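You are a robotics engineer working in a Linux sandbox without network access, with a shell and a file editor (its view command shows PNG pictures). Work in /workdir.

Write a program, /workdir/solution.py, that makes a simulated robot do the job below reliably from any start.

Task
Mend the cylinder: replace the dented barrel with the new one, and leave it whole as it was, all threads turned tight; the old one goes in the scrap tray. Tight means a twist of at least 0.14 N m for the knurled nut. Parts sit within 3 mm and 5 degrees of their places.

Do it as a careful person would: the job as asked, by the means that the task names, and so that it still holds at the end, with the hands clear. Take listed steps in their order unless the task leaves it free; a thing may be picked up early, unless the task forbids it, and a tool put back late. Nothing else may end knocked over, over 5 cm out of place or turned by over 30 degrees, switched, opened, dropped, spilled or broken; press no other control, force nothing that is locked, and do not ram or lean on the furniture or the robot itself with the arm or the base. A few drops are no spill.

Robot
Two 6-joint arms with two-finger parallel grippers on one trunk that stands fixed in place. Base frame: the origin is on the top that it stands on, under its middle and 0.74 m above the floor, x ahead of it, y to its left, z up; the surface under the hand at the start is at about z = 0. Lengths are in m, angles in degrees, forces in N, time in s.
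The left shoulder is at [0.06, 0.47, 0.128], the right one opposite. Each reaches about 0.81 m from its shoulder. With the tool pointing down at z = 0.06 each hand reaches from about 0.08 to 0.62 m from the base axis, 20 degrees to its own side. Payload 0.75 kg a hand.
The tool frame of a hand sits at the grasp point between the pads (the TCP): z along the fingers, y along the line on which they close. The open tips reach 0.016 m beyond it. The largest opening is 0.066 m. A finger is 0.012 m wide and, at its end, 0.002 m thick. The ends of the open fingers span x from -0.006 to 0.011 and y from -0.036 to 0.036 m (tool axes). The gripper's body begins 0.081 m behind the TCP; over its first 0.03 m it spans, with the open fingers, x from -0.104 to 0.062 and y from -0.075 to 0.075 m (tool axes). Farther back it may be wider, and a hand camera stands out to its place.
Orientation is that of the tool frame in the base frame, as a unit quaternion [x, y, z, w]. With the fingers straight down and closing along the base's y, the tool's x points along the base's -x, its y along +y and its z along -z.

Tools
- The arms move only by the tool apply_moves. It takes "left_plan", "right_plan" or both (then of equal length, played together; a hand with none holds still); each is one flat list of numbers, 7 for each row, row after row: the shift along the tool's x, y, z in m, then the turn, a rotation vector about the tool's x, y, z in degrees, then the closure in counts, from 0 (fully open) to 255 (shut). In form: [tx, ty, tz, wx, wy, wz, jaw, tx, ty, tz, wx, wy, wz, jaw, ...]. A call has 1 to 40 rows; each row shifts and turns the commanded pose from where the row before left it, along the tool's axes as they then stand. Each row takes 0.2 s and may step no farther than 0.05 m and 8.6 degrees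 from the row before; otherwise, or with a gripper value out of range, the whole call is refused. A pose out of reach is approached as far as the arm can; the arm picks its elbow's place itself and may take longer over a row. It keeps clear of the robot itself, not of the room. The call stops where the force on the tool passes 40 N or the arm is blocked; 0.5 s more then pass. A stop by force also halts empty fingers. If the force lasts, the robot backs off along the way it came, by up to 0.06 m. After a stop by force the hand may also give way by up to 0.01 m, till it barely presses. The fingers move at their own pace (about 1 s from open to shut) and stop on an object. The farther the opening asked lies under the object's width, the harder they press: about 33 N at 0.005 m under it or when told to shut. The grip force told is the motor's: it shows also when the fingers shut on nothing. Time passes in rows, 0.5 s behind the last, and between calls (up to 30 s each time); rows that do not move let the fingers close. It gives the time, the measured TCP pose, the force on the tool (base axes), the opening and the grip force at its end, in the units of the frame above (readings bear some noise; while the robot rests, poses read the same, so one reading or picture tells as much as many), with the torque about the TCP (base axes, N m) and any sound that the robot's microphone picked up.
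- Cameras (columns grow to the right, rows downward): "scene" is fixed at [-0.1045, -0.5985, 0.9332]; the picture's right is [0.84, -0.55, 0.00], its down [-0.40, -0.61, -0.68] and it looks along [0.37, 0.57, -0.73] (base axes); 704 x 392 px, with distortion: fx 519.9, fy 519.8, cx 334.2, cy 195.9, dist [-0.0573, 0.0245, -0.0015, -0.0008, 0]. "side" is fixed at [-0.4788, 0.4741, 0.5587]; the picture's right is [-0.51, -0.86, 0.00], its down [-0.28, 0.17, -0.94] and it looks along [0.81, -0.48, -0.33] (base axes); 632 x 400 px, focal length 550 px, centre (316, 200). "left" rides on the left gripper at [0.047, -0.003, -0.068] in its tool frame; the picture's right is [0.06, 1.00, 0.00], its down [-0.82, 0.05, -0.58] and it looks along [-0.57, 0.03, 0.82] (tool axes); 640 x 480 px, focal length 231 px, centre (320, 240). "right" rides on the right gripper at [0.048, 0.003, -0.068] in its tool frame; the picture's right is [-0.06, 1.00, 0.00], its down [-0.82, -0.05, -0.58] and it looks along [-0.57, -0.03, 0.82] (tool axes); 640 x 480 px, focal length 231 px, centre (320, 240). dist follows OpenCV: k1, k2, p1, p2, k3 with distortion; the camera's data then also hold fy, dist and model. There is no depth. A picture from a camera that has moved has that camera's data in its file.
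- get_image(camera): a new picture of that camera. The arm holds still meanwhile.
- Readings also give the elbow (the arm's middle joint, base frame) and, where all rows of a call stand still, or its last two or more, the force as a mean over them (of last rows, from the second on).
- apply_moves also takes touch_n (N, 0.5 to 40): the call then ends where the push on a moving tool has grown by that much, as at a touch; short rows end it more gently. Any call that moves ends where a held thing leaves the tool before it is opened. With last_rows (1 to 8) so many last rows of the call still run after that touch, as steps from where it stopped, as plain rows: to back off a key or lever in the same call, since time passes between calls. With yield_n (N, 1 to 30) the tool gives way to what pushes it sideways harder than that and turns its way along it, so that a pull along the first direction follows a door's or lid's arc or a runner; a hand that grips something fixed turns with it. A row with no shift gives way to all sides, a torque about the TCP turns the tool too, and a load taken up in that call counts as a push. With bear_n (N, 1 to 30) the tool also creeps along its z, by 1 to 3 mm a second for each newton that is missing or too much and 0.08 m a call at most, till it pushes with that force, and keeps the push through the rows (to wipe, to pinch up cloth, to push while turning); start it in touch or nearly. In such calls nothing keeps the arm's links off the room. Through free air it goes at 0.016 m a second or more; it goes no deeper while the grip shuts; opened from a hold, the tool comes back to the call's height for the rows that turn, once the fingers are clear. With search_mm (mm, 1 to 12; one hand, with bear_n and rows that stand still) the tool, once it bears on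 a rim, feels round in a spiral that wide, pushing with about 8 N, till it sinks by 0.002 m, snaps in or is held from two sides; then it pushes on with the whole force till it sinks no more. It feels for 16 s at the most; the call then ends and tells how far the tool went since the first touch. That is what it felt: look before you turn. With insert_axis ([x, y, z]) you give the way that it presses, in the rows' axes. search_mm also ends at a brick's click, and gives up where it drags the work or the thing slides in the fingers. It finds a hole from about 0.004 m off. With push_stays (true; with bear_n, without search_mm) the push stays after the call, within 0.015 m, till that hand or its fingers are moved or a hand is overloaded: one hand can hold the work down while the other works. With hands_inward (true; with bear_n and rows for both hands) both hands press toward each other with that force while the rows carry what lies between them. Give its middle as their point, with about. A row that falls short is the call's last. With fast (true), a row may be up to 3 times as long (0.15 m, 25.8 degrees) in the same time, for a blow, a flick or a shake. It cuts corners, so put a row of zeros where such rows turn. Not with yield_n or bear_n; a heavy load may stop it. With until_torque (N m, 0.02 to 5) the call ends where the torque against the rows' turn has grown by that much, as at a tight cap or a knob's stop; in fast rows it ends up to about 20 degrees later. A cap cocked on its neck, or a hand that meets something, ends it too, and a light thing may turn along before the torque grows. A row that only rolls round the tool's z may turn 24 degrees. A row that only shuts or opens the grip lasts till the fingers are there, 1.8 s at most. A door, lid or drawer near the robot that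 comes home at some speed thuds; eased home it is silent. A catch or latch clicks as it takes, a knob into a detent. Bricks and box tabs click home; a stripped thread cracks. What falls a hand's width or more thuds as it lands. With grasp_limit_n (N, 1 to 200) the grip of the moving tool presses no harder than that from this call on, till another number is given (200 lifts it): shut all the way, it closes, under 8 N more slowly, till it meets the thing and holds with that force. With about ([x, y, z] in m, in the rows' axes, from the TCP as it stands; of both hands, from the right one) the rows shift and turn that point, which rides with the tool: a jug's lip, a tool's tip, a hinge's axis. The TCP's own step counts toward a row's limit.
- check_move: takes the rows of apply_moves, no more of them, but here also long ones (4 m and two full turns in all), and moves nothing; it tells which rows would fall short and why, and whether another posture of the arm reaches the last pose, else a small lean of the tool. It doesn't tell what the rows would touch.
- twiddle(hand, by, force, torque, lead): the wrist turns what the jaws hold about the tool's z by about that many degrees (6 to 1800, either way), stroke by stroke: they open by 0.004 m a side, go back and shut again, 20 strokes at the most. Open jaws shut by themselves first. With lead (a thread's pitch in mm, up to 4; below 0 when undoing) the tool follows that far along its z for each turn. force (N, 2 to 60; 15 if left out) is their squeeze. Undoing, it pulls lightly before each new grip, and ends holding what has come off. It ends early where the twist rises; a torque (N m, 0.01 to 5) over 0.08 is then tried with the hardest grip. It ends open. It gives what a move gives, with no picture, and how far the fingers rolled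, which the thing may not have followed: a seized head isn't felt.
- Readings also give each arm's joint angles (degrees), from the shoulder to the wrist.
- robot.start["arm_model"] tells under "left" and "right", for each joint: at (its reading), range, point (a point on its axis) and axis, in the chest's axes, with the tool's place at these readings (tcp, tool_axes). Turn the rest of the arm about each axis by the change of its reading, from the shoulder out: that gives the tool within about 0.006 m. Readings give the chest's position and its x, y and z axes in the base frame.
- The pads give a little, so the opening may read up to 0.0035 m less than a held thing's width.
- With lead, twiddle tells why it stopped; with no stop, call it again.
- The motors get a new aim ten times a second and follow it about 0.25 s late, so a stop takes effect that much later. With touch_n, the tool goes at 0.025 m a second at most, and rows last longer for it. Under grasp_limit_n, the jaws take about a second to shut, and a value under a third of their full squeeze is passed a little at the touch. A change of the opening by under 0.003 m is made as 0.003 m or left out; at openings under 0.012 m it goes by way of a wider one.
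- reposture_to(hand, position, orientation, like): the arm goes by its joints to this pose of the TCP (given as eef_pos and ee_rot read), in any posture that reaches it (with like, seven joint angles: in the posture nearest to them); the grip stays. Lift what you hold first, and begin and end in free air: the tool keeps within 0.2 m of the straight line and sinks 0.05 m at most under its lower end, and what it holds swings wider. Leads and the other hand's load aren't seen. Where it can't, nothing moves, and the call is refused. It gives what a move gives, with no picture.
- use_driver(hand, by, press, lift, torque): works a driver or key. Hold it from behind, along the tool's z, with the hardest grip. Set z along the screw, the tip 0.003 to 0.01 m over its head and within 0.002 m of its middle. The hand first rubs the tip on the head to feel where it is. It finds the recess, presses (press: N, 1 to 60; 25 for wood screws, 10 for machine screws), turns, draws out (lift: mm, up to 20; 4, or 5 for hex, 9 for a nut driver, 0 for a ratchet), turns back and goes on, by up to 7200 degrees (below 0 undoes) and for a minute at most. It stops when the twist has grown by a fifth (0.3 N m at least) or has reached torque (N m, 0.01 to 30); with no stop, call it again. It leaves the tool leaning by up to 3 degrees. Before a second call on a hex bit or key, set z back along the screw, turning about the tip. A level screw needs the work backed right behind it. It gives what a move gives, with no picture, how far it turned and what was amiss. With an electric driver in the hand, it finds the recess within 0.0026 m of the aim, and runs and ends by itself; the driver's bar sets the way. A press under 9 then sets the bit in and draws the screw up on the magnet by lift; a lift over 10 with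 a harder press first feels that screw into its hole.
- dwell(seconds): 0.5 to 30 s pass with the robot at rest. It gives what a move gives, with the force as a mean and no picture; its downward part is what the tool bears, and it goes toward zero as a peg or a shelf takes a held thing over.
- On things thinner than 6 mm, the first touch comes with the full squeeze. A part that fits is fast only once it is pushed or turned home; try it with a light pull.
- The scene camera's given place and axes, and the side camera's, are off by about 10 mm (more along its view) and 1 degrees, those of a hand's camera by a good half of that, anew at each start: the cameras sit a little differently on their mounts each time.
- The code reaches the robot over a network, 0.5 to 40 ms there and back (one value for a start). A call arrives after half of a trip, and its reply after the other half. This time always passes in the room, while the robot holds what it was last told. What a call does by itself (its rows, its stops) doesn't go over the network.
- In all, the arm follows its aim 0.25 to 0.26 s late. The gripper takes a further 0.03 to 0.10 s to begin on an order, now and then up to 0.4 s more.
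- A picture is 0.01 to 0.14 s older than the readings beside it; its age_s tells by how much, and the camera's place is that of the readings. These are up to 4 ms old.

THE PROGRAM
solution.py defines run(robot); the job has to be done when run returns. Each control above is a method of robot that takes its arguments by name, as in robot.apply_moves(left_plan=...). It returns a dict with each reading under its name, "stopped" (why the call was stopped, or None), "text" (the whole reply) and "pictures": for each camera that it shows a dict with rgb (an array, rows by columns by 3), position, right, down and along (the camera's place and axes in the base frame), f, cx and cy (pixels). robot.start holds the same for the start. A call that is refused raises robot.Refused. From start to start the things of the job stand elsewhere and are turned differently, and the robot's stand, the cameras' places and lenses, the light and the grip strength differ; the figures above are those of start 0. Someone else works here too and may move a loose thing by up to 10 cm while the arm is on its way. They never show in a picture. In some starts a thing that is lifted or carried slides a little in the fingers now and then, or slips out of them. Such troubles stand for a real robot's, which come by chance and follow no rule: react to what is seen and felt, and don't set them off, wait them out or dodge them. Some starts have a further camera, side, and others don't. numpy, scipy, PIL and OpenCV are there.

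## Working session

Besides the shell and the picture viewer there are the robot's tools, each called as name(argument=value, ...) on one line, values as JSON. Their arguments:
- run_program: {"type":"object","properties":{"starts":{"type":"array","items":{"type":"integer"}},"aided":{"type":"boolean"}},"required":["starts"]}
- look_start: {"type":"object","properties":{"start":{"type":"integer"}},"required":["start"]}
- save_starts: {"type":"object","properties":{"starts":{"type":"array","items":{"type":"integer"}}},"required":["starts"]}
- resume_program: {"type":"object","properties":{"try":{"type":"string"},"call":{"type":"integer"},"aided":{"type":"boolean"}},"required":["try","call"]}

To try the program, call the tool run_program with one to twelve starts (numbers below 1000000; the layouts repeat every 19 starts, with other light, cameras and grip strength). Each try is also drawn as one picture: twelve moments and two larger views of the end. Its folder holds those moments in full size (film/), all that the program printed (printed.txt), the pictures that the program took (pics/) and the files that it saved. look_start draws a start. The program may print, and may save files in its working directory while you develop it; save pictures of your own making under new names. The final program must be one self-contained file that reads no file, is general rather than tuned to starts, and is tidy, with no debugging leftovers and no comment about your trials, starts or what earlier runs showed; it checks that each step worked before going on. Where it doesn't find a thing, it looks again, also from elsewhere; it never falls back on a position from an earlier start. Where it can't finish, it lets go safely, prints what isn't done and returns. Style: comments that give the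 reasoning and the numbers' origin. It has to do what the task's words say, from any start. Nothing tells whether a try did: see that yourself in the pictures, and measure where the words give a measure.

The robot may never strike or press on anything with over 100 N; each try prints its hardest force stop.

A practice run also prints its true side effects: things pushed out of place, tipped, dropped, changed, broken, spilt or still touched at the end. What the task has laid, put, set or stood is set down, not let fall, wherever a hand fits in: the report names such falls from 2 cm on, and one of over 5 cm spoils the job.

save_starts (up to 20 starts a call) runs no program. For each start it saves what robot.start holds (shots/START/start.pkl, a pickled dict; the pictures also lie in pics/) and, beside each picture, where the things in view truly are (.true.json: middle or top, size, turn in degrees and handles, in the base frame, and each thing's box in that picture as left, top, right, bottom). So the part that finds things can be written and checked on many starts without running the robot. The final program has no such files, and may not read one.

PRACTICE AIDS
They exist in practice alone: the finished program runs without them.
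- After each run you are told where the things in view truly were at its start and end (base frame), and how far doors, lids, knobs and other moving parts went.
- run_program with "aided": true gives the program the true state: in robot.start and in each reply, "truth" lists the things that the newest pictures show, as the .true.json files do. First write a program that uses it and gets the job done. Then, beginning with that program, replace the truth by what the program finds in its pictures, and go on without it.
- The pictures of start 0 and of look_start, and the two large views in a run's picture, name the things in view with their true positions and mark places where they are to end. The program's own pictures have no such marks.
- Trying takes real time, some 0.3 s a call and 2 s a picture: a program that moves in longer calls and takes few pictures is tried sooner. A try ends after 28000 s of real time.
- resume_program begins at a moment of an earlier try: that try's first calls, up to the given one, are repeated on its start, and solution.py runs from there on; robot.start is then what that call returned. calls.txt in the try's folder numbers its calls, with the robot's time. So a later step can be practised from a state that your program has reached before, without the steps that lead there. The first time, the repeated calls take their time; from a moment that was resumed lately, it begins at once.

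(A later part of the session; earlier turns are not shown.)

```bash
cd /workdir && cat src/p3_hand.py
```

```text
# ---------------------------------------------------------------- one arm

OPEN, SHUT, WIDEST = 0, 255, 66 * MM
TIP = 16 * MM                                             # the fingertips lie this far beyond the TCP
FLIP = pose(axes=np.diag([-1.0, 1.0, -1.0]))              # fingers down, camera on the robot's side
SLACK = np.radians([0.13, 1.05, 0.42, 0.1, 0.27, 0.17])  # half the dead band of each joint, from step tests
SAG = np.radians([0.5, 2.0, 1.2, 0.6, 0.8, 0.6])         # the most that gravity and chance shift those bands
LOCAL_ERROR = spread_of(0.7, 0.15)                        # what joint offsets leave unexplained
WAIST = math.radians(76.5)                                # check_move: at 77 degrees the arm meets the trunk


class Trouble(Exception):
    """A step did not work out."""


class Missing(Trouble):
    """A part does not show where it should."""

    def __init__(self, part, view):
        super().__init__(f"the {part.name} is not where it was")
        self.views = [view]


MISHAPS = (Trouble, ValueError)   # a picture that shows too little can leave a fit without a solution


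class Hand:
    """An arm with its camera. Poses are the hand's true ones, as far as the pictures have shown them.

    The motors' readings are off by a shifted base, an offset in each joint and a small rest that changes from
    place to place; a Kalman filter learns all three from pictures of the cylinder.
    """

    def __init__(self, robot, name):
        self.robot, self.name = robot, name
        start = robot.start
        model = start["arm_model"][name]
        chest = pose(start["chest position"], np.array(start["chest axes"]).T)
        self.live = [k for k, (low, high) in enumerate(model["range"]) if high > low]
        self.limits = np.radians(np.array(model["range"])[self.live])
        self.limits[0, 1] = WAIST
        self.rest = np.radians(np.array(model["at"])[self.live])
        self.axes = np.array(model["axis"])[self.live] @ chest[:3, :3].T
        self.axes /= np.linalg.norm(self.axes, axis=1, keepdims=True)
        self.pivots = move(chest, np.array(model["point"])[self.live])
        self.rest_pose = chest @ pose(model["tcp"], Rotation.from_matrix(np.array(model["tool_axes"]).T).as_matrix())
        self.arm_length = norm(self.pivots[2] - self.pivots[1]) + norm(self.pivots[4] - self.pivots[2])
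        self.hand_length = norm(self.rest_pose[:3, 3] - self.pivots[4])
        self.side = np.sign(self.pivots[1, 1])
        self.sense = np.sign(self.axes[5] @ self.rest_pose[:3, 2])
        self.given_mount = inv(self.rest_pose) @ Picture(start["pictures"][name]).given
        self.mount = self.wood = self.softness = None
        self.part = self.hold = self.grasp = None            # what it holds, that part's pose in it, and how it took it
        self.axis = -UP                                      # the way that the fingers point while they turn a nut
        self.errors = np.zeros(18)
        self.doubt = linalg.block_diag(spread_of([25, 25, 6], [0.3, 0.3, 3]), np.eye(6) * math.radians(2.5) ** 2, LOCAL_ERROR)
        self.q, self.jaw, self.reply = self.rest.copy(), OPEN, start
        self.gap = start[name + "_finger_gap"]
        self.aim, self.middle = self.rest.copy(), np.zeros(6)

    # -- kinematics

    def forward(self, q):
        """The pose that the motors would read, and its Jacobian."""
        T, J = np.eye(4), np.zeros((6, 6))
        for k in range(6):
            J[:3, k], J[3:, k] = move(T, self.pivots[k]), T[:3, :3] @ self.axes[k]
            R = rot(self.axes[k] * (q[k] - self.rest[k]))
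            T = T @ pose(self.pivots[k] - R @ self.pivots[k], R)
        T = T @ self.rest_pose
        J[:3] = np.cross(J[3:].T, T[:3, 3] - J[:3].T).T
        return T, J

    def inverse(self, T, q, limits):
        """Joint angles near q for a pose, and by how much they miss it (m; a degree counts as 0.5 mm)."""
        q, weight = q.copy(), np.array([1, 1, 1, 0.03, 0.03, 0.03])
        for _ in range(40):
            F, J = self.forward(q)
            miss = weight * np.r_[T[:3, 3] - F[:3, 3], rotvec(T[:3, :3] @ F[:3, :3].T)]
            J = J * weight[:, None]
            # A joint that is at its end and would go farther is left out.
            for _ in range(2):
                step = np.linalg.solve(J.T @ J + 1e-7 * np.eye(6), J.T @ miss)
                J[:, np.where(step > 0, q >= limits[:, 1], q <= limits[:, 0])] = 0
            q = np.clip(q + step * min(1.0, 0.4 / max(abs(step).max(), 1e-9)), *limits.T)
            if abs(step).max() < 1e-5:
                break
        return q, norm(miss)

    def tool_at(self, q, errors):
        return twist(errors[:6]) @ self.forward(q + errors[6:12])[0] @ twist(errors[12:])

    @property
    def tool(self):
        return self.tool_at(self.q, self.errors)

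    @property
    def base(self):
        """The robot's base frame on the map."""
        return shift(*self.errors[:2]) @ spin(math.degrees(self.errors[5]))

    @property
    def shoulder(self):
        return move(self.base, self.pivots[1])

    @property
    def camera(self):
        return self.tool @ self.mount

    @property
    def held(self):
        return self.tool @ self.hold

    def joints_for(self, T, near):
        e = self.errors
        q, miss = self.inverse(inv(twist(e[:6])) @ T @ inv(twist(e[12:])), near + e[6:12], self.limits + e[6:12, None])
        return q - e[6:12], miss

    def waist_for(self, wrists):
        """What the first joint reads with the wrist at these places, taken from the shoulder."""
        x, y = np.moveaxis(wrists[..., :2] @ self.base[:2, :2], -1, 0)
        return np.arctan2(-self.side * y, x) - self.errors[6]

    def slope(self):
        """How the tool's pose, in its own axes, changes with each of the 18 errors."""
        back = inv(self.tool)
        return np.array([untwist(back @ self.tool_at(self.q, self.errors + d)) for d in 1e-5 * np.eye(18)]).T / 1e-5

    # -- readings

    def read(self, reply):
        """Take the joint angles from a reply, refined by its TCP position, which has more digits."""
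        self.reply, self.gap = reply, reply[self.name + "_finger_gap"]
        q = np.radians(np.array(reply[self.name + "_joint angles"])[self.live])
        F, J = self.forward(q)
        turn = Rotation.from_quat(reply[self.name + "_ee_rot"]).as_matrix()
        weight = 1 / np.array([0.12 * MM] * 3 + [0.0008] * 3)
        miss = np.r_[reply[self.name + "_eef_pos"] - F[:3, 3], rotvec(turn @ F[:3, :3].T)]
        q = q + np.linalg.lstsq(np.r_[J * weight[:, None], np.eye(6) / 0.0007], np.r_[miss * weight, np.zeros(6)], rcond=None)[0]
        # The local error fades with the way travelled (over about 0.1 m), and every move adds a little doubt about it.
        keep = math.exp(-norm((q - self.q) * [4, 4, 4, 2, 2, 0.7]))
        fade = np.r_[np.ones(12), np.full(6, keep)]
        self.errors, self.doubt = self.errors * fade, self.doubt * np.outer(fade, fade)
        self.doubt[12:, 12:] += (1.03 - keep ** 2) * LOCAL_ERROR
        self.q = q

    def picture(self):
        """A new picture, in which the fingers are marked as hiding what lies behind them."""
        pic = Picture(self.robot.get_image(camera=self.name)["pictures"][self.name])
        if self.mount is None:
            self.mount, self.wood = self.find_mount(pic), wood_tint(pic)
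            self.softness = self.find_softness(pic)
        pic.sharpen(self.softness)
        mask = np.zeros(pic.free.shape, np.uint8)
        for side in (-1, 1):
            outline = (FINGER_OUTLINE + [0, self.gap / 2, 0]) * [1, side, 1]
            cv2.fillPoly(mask, [np.rint(pic.project(move(inv(self.mount), outline))).astype(np.int32)], 1)
        pic.free = cv2.dilate(mask, np.ones((7, 7), np.uint8)) == 0
        return pic

    def find_mount(self, pic):
        """Where the camera truly sits on the hand, from the dark outline of the open fingers."""
        fingers, back = finger_shape(self.gap), inv(self.given_mount)
        points, ways = fingers.points[::2], fingers.ways[::2]
        flesh = np.outer(np.sign(points[:, 1]), [0, self.gap / 2 + 8 * MM, 0]) + [4 * MM, 0, -5 * MM]
        pixels, inward = in_picture(pic, self.given_mount, points, ways)
        inward *= np.sign((inward * (pic.project(move(back, flesh)) - pixels)).sum(1, keepdims=True))
        grey = cv2.GaussianBlur(np.log(pic.image.mean(2) + 20), (0, 0), 1.5)
        best = np.zeros(3)
        for span, step in ((18, 2), (2.8, 0.7)):
            axis = np.arange(-span, span + 1e-9, step) * MM
            grid = best + np.stack(np.meshgrid(axis, axis, axis), -1).reshape(-1, 3)
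            pixels = pic.project(move(back, points - grid[:, None]))
            dark, light = [ndimage.map_coordinates(grey, np.moveaxis(pixels + d * inward, -1, 0)[::-1], order=0, mode="nearest")
                           for d in (2.5 * step, -2.5 * step)]
            best = grid[np.clip(light - dark, -0.5, 0.5).sum(1).argmax()]
        camera = pose(best) @ self.given_mount
        M, _ = fit_pose(lambda M: (move(M, fingers.points), fingers.ways @ M[:3, :3].T), pic, camera, camera,
                        spread_of(4, 1), [4, 3, 3, 2, 2, 1.5, 1, 1, 0.8, 0.8])
        if support(pic, camera, [(fingers, M)])[0] < 0.6:
            raise Trouble(f"the {self.name} camera does not show the fingers clearly")
        return inv(M) @ camera

    def find_softness(self, pic):
        """How much sharpening brings this camera's edges to the contrast of a crisp one's, which are 0.7 pixels wide."""
        fingers = finger_shape(self.gap)
        slopes = pic.contrast(*in_picture(pic, self.mount, fingers.points, fingers.ways), 5)[1]
        width = np.median(0.5 * slopes.sum(1) / slopes.max(1)) / math.sqrt(2 * math.pi)
        return float(np.clip(3 * (width - 0.7), 0, 2))

    def locate(self, pic, things, hiding=()):
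        """Correct the hand's pose from a picture of things that stand fixed. Returns whether they were recognised."""
        tool, camera, slope = self.tool, self.camera, self.slope()
        dice, best = np.random.default_rng(0), (0.0, None)
        for attempt in range(6):
            wide = slope @ self.doubt @ slope.T + (spread_of(1.5, 0.4) if attempt else spread_of(0.2, 0.05))
            guess = tool @ twist(dice.multivariate_normal(np.zeros(6), wide) * (attempt > 1)) @ inv(tool)
            points, ways = visible_edges(pic, camera, moved(guess, things), hiding)
            if len(points) < 80:
                continue
            # Three standard deviations of the picture's shift, for things 0.15 m away.
            reach = 3 * pic.f * math.sqrt(np.trace(wide[3:, 3:]) / 3 + np.trace(wide[:3, :3]) / 3 / 0.15 ** 2)
            if reach > 5:
                guess = best_shift(pic, camera, points, ways, min(round(reach), 40)) @ guess
            M, _ = fit_pose(lambda M: visible_edges(pic, camera, moved(M @ guess, things), hiding), pic, camera, tool,
                            4 * wide, [3, 3, 2, 2, 1.5, 1.5, 1, 1] if reach > 5 else [2, 1.5, 1.5, 1, 1])
            best = max(best, (support(pic, camera, moved(M @ guess, things), hiding)[0], M @ guess), key=first)
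            if best[0] > 0.75:
                break
        self.score = best[0]  #dev
        if best[0] > 0.66:
            self.correct(pic, things, hiding, best[1])
        return best[0] > 0.66

    def correct(self, pic, things, hiding, motion):
        """The filter's update, for things that appear moved by about `motion` from their true places."""
        tool, camera, slope, before = self.tool, self.camera, self.slope(), self.errors
        M, noise = fit_pose(lambda M: visible_edges(pic, camera, moved(M @ motion, things), hiding), pic, camera, tool,
                            spread_of(10, 3), [1, 0.8, 0.8])
        seen = inv(M @ motion) @ tool
        gain = self.doubt @ slope.T @ np.linalg.inv(slope @ self.doubt @ slope.T + noise + spread_of(0.05, 0.02))
        # Large corrections are not linear, so the update is repeated about its own result.
        for _ in range(3):
            self.errors = before + gain @ (untwist(inv(self.tool) @ seen) + slope @ (self.errors - before))
        self.doubt = self.doubt - gain @ slope @ self.doubt
        self.doubt = (self.doubt + self.doubt.T) / 2

    # -- moving

    def anchor(self):
        """Rows count from a commanded pose that is never told. This sets it outright, to where the arm rests."""
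        self.aim = np.clip(self.q + self.middle, *self.limits.T)
        T, like = self.forward(self.aim)[0], np.zeros(7)
        like[self.live] = np.degrees(self.aim)
        try:
            self.read(self.robot.reposture_to(hand=self.name, position=T[:3, 3].tolist(), like=like.tolist(),
                                              orientation=Rotation.from_matrix(T[:3, :3]).as_quat().tolist()))
        except self.robot.Refused as refusal:
            raise Trouble(f"the {self.name} arm is stuck: {refusal}") from refusal

    def call(self, rows, aim, **options):
        """Play rows that end at this aim. Returns whether a rise in torque ended them; any other stop is trouble."""
        try:
            reply = self.robot.apply_moves(**{self.name + "_plan": [float(x) for row in rows for x in row]}, **options)
        except self.robot.Refused as refusal:
            raise Trouble(f"a move was refused: {refusal}") from refusal
        self.read(reply)
        stopped = reply["stopped"]
        self.aim = self.q.copy() if stopped else aim
        if stopped and "torque grew" in stopped:
            return True
        if stopped or "out of reach" in reply["text"]:
            self.anchor()
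            raise Trouble(stopped or f"the {self.name} arm fell short")
        return False

    def follow(self, path):
        """Go through these joint angles, one row each, leading every joint by its dead band.

        A joint that is to stay is aimed near the middle of its band, as it would creep at the edge.
        """
        aims, q, travel = [self.aim], self.q, np.zeros(6)
        lead = 0.3 * np.clip(self.aim - q - self.middle, -SLACK, SLACK)
        for goal in path:
            step = goal - q
            lead = np.where(abs(step) > 3e-4, np.sign(step) * SLACK, lead)
            travel = np.where(step * travel >= 0, travel + step, step)
            q, aim = goal, np.clip(goal + self.middle + lead, self.limits[:, 0] + 0.003, self.limits[:, 1] + 0.002)
            d = untwist(inv(self.forward(aims[-1])[0]) @ self.forward(aim)[0])
            count = math.ceil(max(norm(d[:3]) / 0.04, norm(d[3:]) / math.radians(8), 1e-6))
            aims += list(np.linspace(aims[-1], aim, count + 1)[1:])
        for begin in range(0, len(aims) - 1, 39):
            part = aims[begin:begin + 40]
            poses = [self.forward(aim)[0] for aim in part]
            steps = [untwist(inv(a) @ b) for a, b in zip(poses, poses[1:])] + [np.zeros(6)]
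            self.call([[*d[:3], *np.degrees(d[3:]), self.jaw] for d in steps], part[-1])
        # What a driven joint falls short by is partly chance and partly the band's middle, which moves with gravity.
        self.middle = self.middle + np.select([abs(travel) > 0.03, abs(travel) > 3e-4], [0.7, 0.35]) * (q - self.q)
        lag = self.aim - self.q
        self.middle = np.clip(np.clip(self.middle, lag - 1.1 * SLACK - 0.002, lag + 1.1 * SLACK + 0.002), -SAG, SAG)

    def line_to(self, T, step):
        """Poses along the straight line from here to T, where a turn about the fingers goes the way the wrist allows."""
        # Near half a turn of the wrist, the guess may lie at the wrong end of its range.
        for sign in (1, -1):
            last, miss = self.joints_for(T, self.guess_joints(T) * [1, 1, 1, 1, 1, sign])
            if miss < 3 * MM:
                break
        else:
            raise Trouble(f"the {self.name} hand cannot reach {np.round(T[:3, 3], 3)}")
        here, turn = self.tool[:3, 3], abs(last - self.q)
        count = 1 + math.ceil(max(norm(T[:3, 3] - here) / step, (turn[0] + turn[5]) / math.radians(7), turn[3:5].sum() / math.radians(5), 1e-6))
        tools = np.array([self.tool_at(q, self.errors) for q in np.linspace(self.q, last, count)])
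        tools[:, :3, 3] = np.linspace(here, T[:3, 3], count)
        return tools

    def guess_joints(self, T):
        """A first guess for the inverse kinematics: elbow up, waist towards T, wrist roll within its range."""
        q = np.radians([0, 5, 85, 0, 90, 0])
        for joint in (0, 5):
            F, J = self.forward(q)
            have, want = (F[:2, 3] - self.pivots[1, :2], T[:2, 3] - self.shoulder[:2]) if joint == 0 else (F[:2, 1], T[:2, 1])
            q[joint] = math.atan2(have[0] * want[1] - have[1] * want[0], have @ want) * np.sign(J[5, joint])
        return q

    def go_through(self, tools):
        path = [self.q]
        for T in tools:
            path.append(self.joints_for(T, path[-1])[0])
        self.follow(path[1:])

    def go(self, T, step=0.025):
        self.go_through(self.line_to(T, step)[1:])

    def feel_to(self, T, stride):
        """Go straight up or down to T in short legs, and stop where something is in the way. Returns how far short that was.

        The arm is soft, so it falls short where it is blocked; in free air it does so by up to half a degree of the shoulder.
        Near the shoulder it is stiffer and the force tells sooner: friction changes that by under 10 N from leg to leg.
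        """
        way = T[2, 3] - self.tool[2, 3]
        blocked = max(math.radians(0.7) * abs(self.forward(self.q)[1][2, 1]), 3.5 * MM)
        middle, pushes, pressing = self.middle, [], False

        def short():
            return (T[2, 3] - self.tool[2, 3]) * np.sign(way)

        for left in np.r_[np.linspace(abs(way), 0, 1 + math.ceil(abs(way) / stride))[1:], -1.5 * MM]:
            if left >= 0 or short() > 2 * MM:
                self.go(shift(z=-left * np.sign(way)) @ T, 0.004)
                pushes.append(-np.sign(way) * self.reply[self.name + "_force"][2])
                pressing = pushes[-1] > min(pushes) + 10
                if short() - left > (1.2 * MM if pressing else blocked):
                    break
                if short() - left < 1.2 * MM and not pressing:
                    middle = self.middle
        way_left = max(short(), 0.0)
        if pressing or way_left > 1.2 * MM:
            # Take the push off, or the arm would spring forward as the fingers open.
            self.middle = middle
            self.follow([self.q])
        return way_left

    def raised(self, T, height):
        """The pose from which the shoulder alone lowers the hand by this much, to T."""
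        q = self.joints_for(T, self.q)[0]
        q[1] += height / self.forward(q)[1][2, 1]
        return self.tool_at(q, self.errors)

    def dip(self, depth):
        """Lower the hand by the shoulder alone. All other joints stick, so it keeps to its line within 0.2 mm or so."""
        self.follow([self.q - np.eye(6)[1] * depth / self.forward(self.q)[1][2, 1]])

    def settle(self, T, within=0.5 * MM, along=1.5 * MM, degrees=0.8, point=np.eye(4), tries=12):
        """Trim the pose till `point` (a pose in the hand) is where T would bring it. Returns whether it got there.

        Each move ends some tenths of a millimetre off by chance, and the more so the more the big joints take part.
        """
        allowed = np.r_[within, within, along, np.radians([degrees, degrees, degrees])]
        for attempt in range(tries + 1):
            def miss(q):
                return untwist(inv(T @ point) @ self.tool_at(q, self.errors) @ point) / allowed

            now = miss(self.q)
            if max(norm(now[:2]), abs(now[2]), norm(now[3:5]), abs(now[5])) < 1:
                return True
            slope = np.array([miss(self.q + d) - now for d in 1e-5 * np.eye(6)]).T / 1e-5
            for joints in ([0, 4], [0, 3, 4, 5], [0, 2, 3, 4, 5], [0, 1, 2, 3, 4, 5]):
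                step = np.zeros(6)
                step[joints] = -np.linalg.lstsq(slope[:, joints], now, rcond=None)[0]
                if abs(now + slope @ step).max() < 0.6:
                    break
            if attempt < tries:
                self.follow([np.clip(self.q + step * min(1.0, 0.02 / abs(step).max()), *self.limits.T)])
        return False

    @property
    def grips(self):
        """The pads give, so the opening reads up to 3.5 mm short."""
        return self.jaw == SHUT and max(self.grasp.width - 4 * MM, 0.5 * MM) < self.gap < self.grasp.width + 2.5 * MM

    @property
    def ajar(self):
        """The jaw's value that frees the part: 243 counts span the full opening."""
        return OPEN if self.grasp is None else float(243 * (1 - self.grasp.opening / WIDEST))

    def set_jaw(self, jaw):
        self.jaw = jaw
        self.call([[0] * 6 + [jaw]] * 2, self.aim)

    @property
    def roll(self):
        """The last joint's aim in degrees; it grows clockwise as seen from behind the hand, as when doing up a nut."""
        return self.sense * math.degrees(self.aim[5])

    def roll_to(self, roll, jaw, step=23.9, **options):
        """Set the fingers, then turn the last joint alone. Returns whether a rise in torque ended that."""
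        turn = roll - self.roll
        count = max(1, min(37, math.ceil(abs(turn) / step)))
        rows = [[0] * 6 + [jaw]] * (jaw != self.jaw) + [[0] * 5 + [turn / count, jaw]] * count + [[0] * 6 + [jaw]] * 2
        self.jaw = jaw
        return self.call(rows, np.r_[self.aim[:5], self.sense * math.radians(roll)], **options)

    @property
    def torque(self):
        """The torque that the hand puts on what it holds, about the fingers' axis; positive when doing up."""
        return -float(self.forward(self.q)[0][:3, 2] @ self.reply[self.name + "_moment"])
```

```bash
cd /workdir && cat src/p4_bench.py src/p5_things.py
```

```text
# ---------------------------------------------------------------- the bench as a map

CELL = 0.005
CELLS = np.stack(np.meshgrid(np.arange(-0.25, 0.75, CELL), np.arange(-0.75, 0.75, CELL), indexing="ij"), -1)


def cell_of(points):
    index = np.rint((np.asarray(points)[..., :2] - CELLS[0, 0]) / CELL).astype(int)
    return tuple(np.moveaxis(np.clip(index, 0, np.array(CELLS.shape[:2]) - 1), -1, 0))


def footprint(T, half_x, half_y):
    """Each cell's distance from a rectangle; negative inside it."""
    beyond = abs((CELLS - T[:2, 3]) @ spin(heading(T))[:2, :2]) - (half_x, half_y)
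    return np.linalg.norm(np.maximum(beyond, 0), axis=2) + np.minimum(beyond.max(2), 0)


def grow(grid, radius):
    size = 2 * round(radius / CELL) + 1
    return cv2.dilate(grid.astype(np.float32), cv2.getStructuringElement(cv2.MORPH_ELLIPSE, (size, size)))


def tint(colours):
    """Colour without brightness, as a complex number: its angle is the hue and its size the saturation."""
    r, g, b = np.moveaxis(np.log(colours + 4), -1, 0)
    return r - (g + b) / 2 + 0.866j * (g - b)


def wood_tint(pic):
    """Most of what lies above the fingers in a hand's picture is bench."""
    tints = tint(pic.image[:pic.height * 2 // 5:2, ::2]).ravel()
    warm = tints[(abs(tints) > 0.15) & (abs(np.angle(tints) - 0.63) < 0.35)]
    return complex(np.median(warm.real), np.median(warm.imag))


def hues(colours, wood):
    """Which colours are wood, paint or metal. They are judged against the wood, as the cameras differ in saturation."""
    ratio = tint(colours) / wood
    strength, hue, lit = abs(ratio), np.degrees(np.angle(ratio)), colours.max(-1) > 40

    def near(angle, width):
        return lit & (abs(wrap(hue - angle)) < width)

    # Brass is a little yellower and much deeper than the wood; where it glares it is paler but yellower still.
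    brass = near(24, 21) & (strength > 0.55) & (strength + hue / 18 > 1.7)
    return {"wood": (abs(ratio - 1.12) < 0.45) & (colours[..., 1] > 55) & ~brass, "brass": brass,
            "red": near(-36, 16) & (strength > 1.2), "blue": near(185, 35) & (strength > 0.5)}


class View:
    """A hand's picture with the camera's pose, and what the hand holds in front of it."""

    def __init__(self, hand, pic):
        self.pic, self.camera, self.wood = pic, hand.camera, hand.wood
        self.hiding = [(hand.part.shape, hand.held)] if hand.part else []

    def hues_at(self, points, hiding):
        local = move(inv(self.camera), points)
        pixels = self.pic.project(local)
        seen = self.pic.shows(pixels) & (local[..., 2] > 0.01)
        for shape, T in hiding:
            seen[seen] = ~shape.hides(move(inv(T), self.camera[:3, 3]), move(inv(T), points[seen]))
        return {"seen": seen, **{name: found & seen for name, found in hues(self.pic.colours(pixels), self.wood).items()}}

    def level(self, z):
        """The colours of the map's cells at this height. Slanting views are left out, as they err too much."""
        near = np.linalg.norm(CELLS - self.camera[:2, 3], axis=2) < 1.5 * self.camera[2, 3]
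        found = self.hues_at(np.dstack([CELLS, np.full(CELLS.shape[:2], z)]), self.hiding)
        return {name: cells & near for name, cells in found.items()}


def find_patch(views, colour, z, outside):
    """Where a flat pattern covers most of this colour and least wood: the share of it in that colour, and its pose.

    `outside(xy)` is the distance from the pattern in its own axes.
    """
    levels = [view.level(z) for view in views]
    wood, paint = (sum(level[name].astype(np.float32) for level in levels) for name in ("wood", colour))
    evidence = ((paint - wood) / np.maximum(paint + wood, 1)).astype(np.float32)
    span = np.arange(-24, 25) * CELL
    around, best = np.stack(np.meshgrid(span, span, indexing="ij"), -1), (0.0, None)
    for yaw in range(-90, 90, 3):
        inside = np.clip(0.5 - outside(around @ spin(yaw)[:2, :2]) / CELL, 0, 1).astype(np.float32)
        score = cv2.filter2D(evidence, -1, inside / inside.sum(), borderType=cv2.BORDER_CONSTANT)
        if score.max() > best[0]:
            best = (float(score.max()), shift(*CELLS.reshape(-1, 2)[score.argmax()]) @ spin(yaw))
    return best


def outside_nuts(xy):
    return np.linalg.norm(abs(xy) - 23 * MM, axis=-1) - 10.8 * MM


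def outside_tray(xy):
    return (abs(xy) - TRAY_HALF).max(-1)


def recognise(view):
    """Find the whole cylinder with a hand whose tilt is not yet known.

    The four brass heads give the top; a search through the tilts then lays the rest onto the picture.
    Returns the fit's quality and the cylinder's pose as this hand sees it.
    """
    pic, camera, top = view.pic, view.camera, shift(z=(NUT_SEAT + 20) * MM)
    things = Bench(np.eye(4)).landmarks()
    share, heads = find_patch([view], "brass", top[2, 3], outside_nuts)
    best = (0.0, None)
    if share < 0.25:
        return best

    def fitted(T, low, spread):
        def edges_at(M):
            points, ways = visible_edges(pic, camera, moved(M @ T, things))
            high = move(inv(M @ T), points)[:, 2] > low
            return points[high], ways[high]

        return fit_pose(edges_at, pic, camera, T @ top, spread, [4, 3, 3, 2, 2, 1.5, 1.5, 1, 1, 0.8])[0] @ T

    for quarter in (0, 90):
        rough = fitted(heads @ spin(quarter), (NUT_SEAT - 1) * MM, spread_of(15, 4))
        points, ways = visible_edges(pic, inv(rough) @ camera, things)
        tilts = np.arange(-8, 8.1, 0.7)
        poses = rough @ top @ grid_of([0], [0], [-4 * MM, 0, 4 * MM], tilts, tilts, [-2, 0, 2]) @ inv(top)
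        low = points[:, 2] < COVER_SEAT * MM
        if low.sum() > 30:
            for T in poses[np.argsort(-scan(pic, camera, points[low], ways[low], poses, 2))[:8]]:
                T = fitted(T, -1, spread_of(10, 3))
                best = max(best, (support(pic, camera, moved(T, things))[0], T), key=first)
    return best
# ---------------------------------------------------------------- what stands where

TALL = 70 * MM              # the tallest loose thing is a barrel
SURE, LIKELY = 0.72, 0.62   # shares of a part's edges that show: mostly over 0.75 for the part itself, under 0.6 by chance


class Grasp:
    """The tool's pose in a part's frame, the width held, how far the fingers open, and how little the grasp is liked."""

    def __init__(self, T, width, opening, price=0.0):
        self.pose, self.width, self.opening, self.price = T, width, opening, price
        self.by_wall = width < 10 * MM

    @property
    def tilt(self):
        """Degrees between the fingers and the way down the part's axis."""
        return math.degrees(math.acos(np.clip(-self.pose[2, 2], -1, 1)))


def tipped(degrees):
    """A turn of the hand about the line on which its fingers close."""
    return pose(axes=rot([0, math.radians(degrees), 0]))


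class Part:
    """A loose part. Sizes in mm: `rings` are heights and radii that enclose it, `grip` is the TCP's height over its seating face."""

    def __init__(self, name, shape, seat, rings, width, grip, opening, square=False, tube=False, play=0):
        self.name, self.shape, self.seat, self.square, self.tube = name, shape, seat, square, tube
        self.width, self.radius, self.grip, self.opening, self.play = np.array([width, rings[-1][1], grip, opening, play]) * MM
        self.hull = np.concatenate([Shape().circle(0, 0, z, radius, 4 if square else 32).points for z, radius in rings])
        self.centre = (rings[0][0] + rings[-1][0]) / 2 * MM * UP
        # How it may come to rest: a tube is the same either way up, and a nut can also lean on its shank.
        self.tips = (0, 90) if self.tube else (0, 180, 90) if square else (0, 180, 90, 62)
        self.pose, self.mounted = seat, True
        self.turn = 0.0                    # how the hand is turned on it
        self.tried, self.sought = [], []   # since it was last held: the ways it was reached for, and the places it was thought to be

    def grasps(self, T, mounted):
        """From above, or tilted to reach farther or past the cylinder; a nut is turned with as little tilt as can be.

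        A barrel that stands in a tight corner can be taken by its wall, which gives the hand 25 mm more room.
        A fallen part is taken by its middle, and so near the fingertips that these stay clear of the bench.
        """
        on_thread, tip = mounted and self.play, tip_of(T)
        if tip:
            for tilt in [sign * tilt for tilt in range(tip - 45, min(tip + 46, 181), 15) for sign in (1, -1)]:
                for back in (3, 10.5):
                    T = pose(self.centre) @ FLIP @ tipped(tilt) @ shift(-2.5 * MM, 0, -back * MM)
                    yield Grasp(T, self.width, self.opening, back / 10 + abs(abs(tilt) - tip) / 45)
            return
        for tilt in range(-12, 13) if on_thread else (0, 6, -6, 10, -10, 15, -15, 25, -25, 35, -35, 45, -45):
            yield Grasp(shift(z=self.grip) @ FLIP @ tipped(tilt), self.width, self.opening, abs(tilt) / (3 if on_thread else 12))
            for side in (-25, 25) if self.tube and abs(tilt) <= 15 else ():
                yield Grasp(shift(y=side * MM, z=71 * MM) @ FLIP @ tipped(tilt), 3.5 * MM, 16 * MM, 2 + abs(tilt) / 12)

    @property
    def rise(self):
        return self.pose[2, 3] - self.seat[2, 3]

    @property
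    def seated(self):
        return self.mounted and self.rise < 2 * MM

    @property
    def middle(self):
        return move(self.pose, self.centre)

    def span(self, T):
        """The heights of its lowest and highest points at T."""
        heights = move(T, self.hull)[:, 2]
        return heights.min(), heights.max()

    def way_out(self, T, mounted):
        """How far the part has to rise from T to be over the rods, or over any loose thing."""
        return max((ROD_TOP * MM if mounted else TALL) - self.span(T)[0], 0) + 15 * MM

    def seen_at(self, T):
        """Take a pose from a picture. On its seat only the height is in doubt, as the rods guide every part."""
        off = (inv(self.seat) @ T)[:3, 3]
        self.mounted = norm(off[:2]) < 4 * MM and off[2] > -3 * MM and T[2, 3] < (ROD_TOP - 1) * MM and T[2, 2] > 0.99
        if self.mounted and off[2] < self.play + 3 * MM:
            T = self.seat @ shift(z=max(off[2], 0))
        elif not 3 < lean(T) < 82:
            # Nearly upright or nearly level, it is rather the fit that leans than the part.
            rest = T[:3, 2] * (UP if lean(T) < 45 else 1 - UP)
            T = about(move(T, self.centre), pose(axes=rot(np.cross(T[:3, 2], rest)))) @ T
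        self.pose = T


class Tray:
    def __init__(self, colour, rim):
        self.colour, self.rim, self.floor, self.pose = colour, rim * MM, 4 * MM, None
        self.shape = Shape().outline(*(TRAY_HALF / MM - 1.5), rim, 24)

    def find(self, views):
        """Look for the tray by its colour, then lay its rim onto the picture that shows it best."""
        share, T = find_patch(views, self.colour, self.rim / 2, outside_tray)
        if share > 0.5:
            score, fitted = max((self.fit(view, T) for view in views), key=first)
            self.pose = fitted if score > 0.6 else T

    def fit(self, view, T):
        score, T = fit_thing(view.pic, view.camera, self.shape, T, spread_of([6, 6, 0.5], [0.1, 0.1, 4]), view.hiding)
        return score, shift(*T[:2, 3]) @ spin(heading(T))

    def confirm(self, view):
        """Whether the tray is still in its place: none of what shows of its floor may be wood."""
        level, inside = view.level(self.floor), footprint(self.pose, *TRAY_HALF) < -0.01
        paint, wood = level[self.colour][inside].sum(), level["wood"][inside].sum()
        score, T = self.fit(view, self.pose)
        if wood > 0.1 * paint:
            return False
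        if score > 0.6:
            self.pose = T
        return True

    def covers(self, T, margin=0.0):
        return outside_tray(move(inv(self.pose), T[:3, 3])[:2]) < -margin


class Bench:
    """The cylinder with its parts, the trays, and a map of what the hands must keep clear of."""

    def __init__(self, stand):
        self.stand, self.origin = stand, np.eye(4)
        self.old, self.new = [Part(name, shape, stand @ shift(z=BARREL_SEAT * MM), [(0, 26.1), (70, 26.1)], 52.2, 60, 63, tube=True)
                              for name, shape in (("dented barrel", OLD_BARREL), ("new barrel", NEW_BARREL))]
        self.new.pose, self.new.mounted = None, False
        self.cover = Part("end cover", COVER, stand @ shift(z=COVER_SEAT * MM), [(-5, 42.4), (22, 42.4)], 60, 15, 66, square=True)
        self.nuts = [Part(f"nut {k + 1}", NUT, stand @ shift(x * MM, y * MM, NUT_SEAT * MM), [(0, 6.5), (8, 10.85), (20, 10.85)],
                          21.7, 19, 31, play=THREAD) for k, (x, y) in enumerate(CORNERS)]
        self.parts = [self.old, self.new, self.cover] + self.nuts
        self.scrap_tray, self.parts_tray = Tray("red", 35), Tray("blue", 16)
        self.bare = np.zeros(CELLS.shape[:2], bool)
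        self.lifted = None

    def standing(self):
        return [part for part in self.parts if part.pose is not None and part is not self.lifted]

    def trays(self):
        return [tray for tray in (self.scrap_tray, self.parts_tray) if tray.pose is not None]

    def landmarks(self):
        return [(STAND, self.stand)] + [(part.shape, part.seat) for part in self.standing() if part.seated]

    def can_take(self, part):
        """Whether the part's seat is there and not taken by another part."""
        barrels = [barrel for barrel in (self.old, self.new) if barrel.mounted and barrel is not part]
        return self.cover.mounted if part.play else bool(barrels) == (part is self.cover)

    def note(self, views):
        """Mark as bare the one big patch of wood; knots and specks of paint in it don't count, nor brown print beside it."""
        levels = [view.level(0) for view in views]
        votes = sum(ndimage.binary_opening(ndimage.binary_closing(level["wood"]), np.ones((5, 5))).astype(int) for level in levels)
        # Near the cylinder one view is enough, as most are blocked by it. Elsewhere white card can pass for wood in one.
        needed = np.where(footprint(self.stand, 0, 0) < 0.13, 0, 0.4 * sum(level["seen"].astype(int) for level in levels))
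        wood = self.bare | (votes > needed) | (footprint(self.stand, 0.05, 0.075) < 0.02)
        for tray in self.trays():
            wood |= footprint(tray.pose, *TRAY_HALF) < 0.02
        patches = ndimage.label(wood)[0]
        self.bare = ~ndimage.binary_opening(patches != patches[cell_of(self.stand[:3, 3])], np.ones((7, 7)), border_value=1)

    def skyline(self, without=None):
        """The height of what stands on each cell.

        What was never seen bare is taken to rise as steeply and as high as the leaflet, the tallest thing about.
        """
        heights = np.minimum(1.8 * CELL * ndimage.distance_transform_edt(~self.bare), 0.275)
        mast = self.origin @ shift(x=-0.14)   # the mast leans back from the robot's middle
        blocks = [(footprint(self.stand, 0.05, 0.075) < 0, 0.013), (footprint(self.stand, 0.04, 0.043) < 0, 0.046),
                  (footprint(self.stand, 0.03, 0.03) < 0, BARREL_SEAT * MM), (footprint(self.stand, 0.026, 0.026) < 0, ROD_TOP * MM),
                  (footprint(self.stand, 0.046, 0.006) < 0, 0.064),   # the port, on one side or the other
                  (footprint(self.origin, 0, 0) < 0.05, 0.08), (footprint(mast, 0.12, 0) < 0.03, 0.6)]
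        blocks += [(abs(footprint(tray.pose, *TRAY_HALF) + 0.002) < 0.004, tray.rim) for tray in self.trays()]
        for part in [part for part in self.standing() if part is not without]:
            radius = np.linalg.norm((move(part.pose, part.hull) - part.middle)[:, :2], axis=1).max()
            blocks.append((footprint(pose(part.middle), 0, 0) < radius, part.span(part.pose)[1]))
        for cells, top in blocks:
            heights = np.maximum(heights, cells * top)
        return heights

    def floors(self):
        """The height at which a thing comes to rest on each cell: the bench, a tray, the base plate, or on top of the cylinder."""
        heights = 7.5 * MM * (footprint(self.stand, 0.05, 0.075) < 0)
        heights[footprint(self.stand, 0.03, 0.03) < 0] = (NUT_SEAT if self.cover.seated else ROD_TOP) * MM
        for tray in self.trays():
            heights[footprint(tray.pose, *TRAY_HALF) < 0] = tray.floor
        return heights

    def on_floor(self, part, T):
        """The part's pose when it has sunk from T onto whatever is under it."""
        return shift(z=self.floors()[cell_of(move(T, part.centre))] - part.span(T)[0]) @ T

    def sight(self, view, part, T, around=0):
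        """How well a view shows the part near T, and its pose there; None if it is hidden. It may be so many mm farther off."""
        others = [(STAND, self.stand)] + [(other.shape, other.pose) for other in self.standing() if other is not part] + view.hiding
        turns = part.square or tip_of(T) == 90

        def fitted(T, leaning=0.5):
            spread = spread_of([4, 4, 1.5 + leaning / 3], [leaning, leaning, 5 if turns else 0.01])
            score, T = fit_thing(view.pic, view.camera, part.shape, T, spread, others, pose(move(T, part.centre)))
            # From afar a nut has few edges, which print or a knot in the wood can mimic; its brass they cannot.
            if part.play:
                head = view.hues_at(move(T, NUT_HEAD), others)
                score *= min(1.0, 1.5 - np.mean(head["seen"] & ~head["brass"]))
            # On its side the polished barrel mirrors the wood along its outline, which then hardly shows, but never along its crest.
            if part.tube and turns:
                score += 0.12 - 0.2 * np.mean(view.hues_at(move(T, BARREL_AXIS) + part.radius * UP, others)["wood"])
            # The fit may have slid onto another part of the same kind.
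            if any(norm(other.middle - move(T, part.centre)) < 15 * MM for other in self.standing() if other is not part):
                score = 0.0
            return score - leaning / 100, T

        points, ways = visible_edges(view.pic, inv(T) @ view.camera, [(part.shape, np.eye(4))], moved(inv(T), others))
        if len(points) < 20:
            return 0.0, None
        best = fitted(T)
        if around and best[0] < 0.8:
            shifts = np.arange(-around, around + 0.1, 1.0) * MM
            poses = about(move(T, part.centre), grid_of(shifts, shifts, [0], [0], [0], range(-12, 13, 3) if turns else [0])) @ T
            best = max([best] + [fitted(T) for T in poses[np.argsort(-scan(view.pic, view.camera, points, ways, poses, 2))[:3]]], key=first)
            best = max(best, fitted(best[1], 8), key=first)
        return best

    def seats(self, part, rise):
        """The part's poses from its seat up the rods."""
        return [part.seat @ shift(z=z) for z in np.arange(0, rise + 1e-6, 3 * MM) if self.can_take(part)]

    def leads(self, view, part, tip, near):
        """The places where a view most looks like the part's upper half when it rests tipped like this: anywhere, or near its last place."""
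        pic, eye, floors = view.pic, view.camera[:3, 3], self.floors()
        free = footprint(pose(part.middle), 0, 0) < 0.025 if near else grow(self.bare, 0.03) > 0
        free &= (footprint(self.stand, 0.04, 0.043) > part.width / 2 - 5 * MM) | (floors > TALL)
        for other in self.standing():
            if other is not part and (other.play or not other.mounted):
                free &= footprint(pose(other.middle), 0, 0) > other.width / 2
        rest = spin(heading(part.seat)) @ tipped(tip) @ pose(-part.centre)
        points, ways = part.shape.edges(move(inv(rest), 0.3 * UP))
        upper = np.flatnonzero(move(rest, points)[:, 2] > 0)[::2]
        step = (5 if near else 10) * (2 if part.play else 1)
        yaws = range(0, 180 if part.tube else 360, step) if tip % 180 else range(-45, 45, step) if part.square else [0]
        pixels = np.stack(np.meshgrid(np.arange(0, pic.width, 3), np.arange(0, pic.height, 3)), -1).reshape(-1, 2)
        pixels = pixels[pic.shows(pixels)]
        if part.play:
            pixels = pixels[ndimage.maximum_filter(hues(pic.image, view.wood)["brass"], 11)[pixels[:, 1], pixels[:, 0]]]
        places = []
        for floor in np.unique(floors):
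            middles = pic.on_level(view.camera, pixels, floor - part.span(rest)[0])
            cells = cell_of(middles)
            places += list(middles[free[cells] & (floors[cells] == floor) & (np.linalg.norm(middles - eye, axis=1) < 1.7 * eye[2])])
        if not places:
            return
        poses = np.tile(np.array([spin(yaw) @ rest for yaw in yaws]), (len(places), 1, 1))
        places = np.repeat(places, len(yaws), 0)
        poses[:, :3, 3] += places
        scores = scan(pic, view.camera, points[upper], ways[upper], poses, 2)
        for _ in range(4):
            best = scores.argmax()
            scores[np.linalg.norm(places - places[best], axis=1) < (3 * MM if near else part.radius)] = 0
            yield self.sight(view, part, poses[best], 3 if near else 0)[1]

    def search(self, views, part, least, tips=None, near=False):
        """Look for a part on the rods and all over the bench, or only near its last place.

        Returns its likeliest pose among those on which the views agree at least this well.
        """
        best = (0.0, None)
        self.cands = []  #dev
        for tip in tips or part.tips:
            leads = [T for view in views for T in self.leads(view, part, tip, near)]
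            leads += (self.seats(part, ROD_TOP * MM - part.seat[2, 3]) + [part.pose] * near) * (tip == 0)
            for T in [T for T in leads if T is not None]:
                fits = [(*self.sight(view, part, T), (0.35 / norm(T[:3, 3] - view.camera[:3, 3])) ** 2) for view in views]
                fits = [fit for fit in fits if fit[1] is not None]
                # Near views count for more, and half a far view's vote for chance keeps a single likeness from winning.
                score = np.average([fit[0] for fit in fits] + [0.5], weights=[fit[2] for fit in fits] + [0.5])
                if fits: self.cands.append((score, max(fits, key=first)[1], [f[0] for f in fits]))  #dev
                if score > least:
                    T = max(fits, key=first)[1]
                    misled = 0 if near else sum(norm(move(T, part.centre) - place) < 20 * MM for place in part.sought)
                    best = max(best, (score - 0.08 * min(misled, 3), T), key=first)
            if best[0] > SURE and not near:
                break
        self.score = best[0]  #dev
        return best[1]
```

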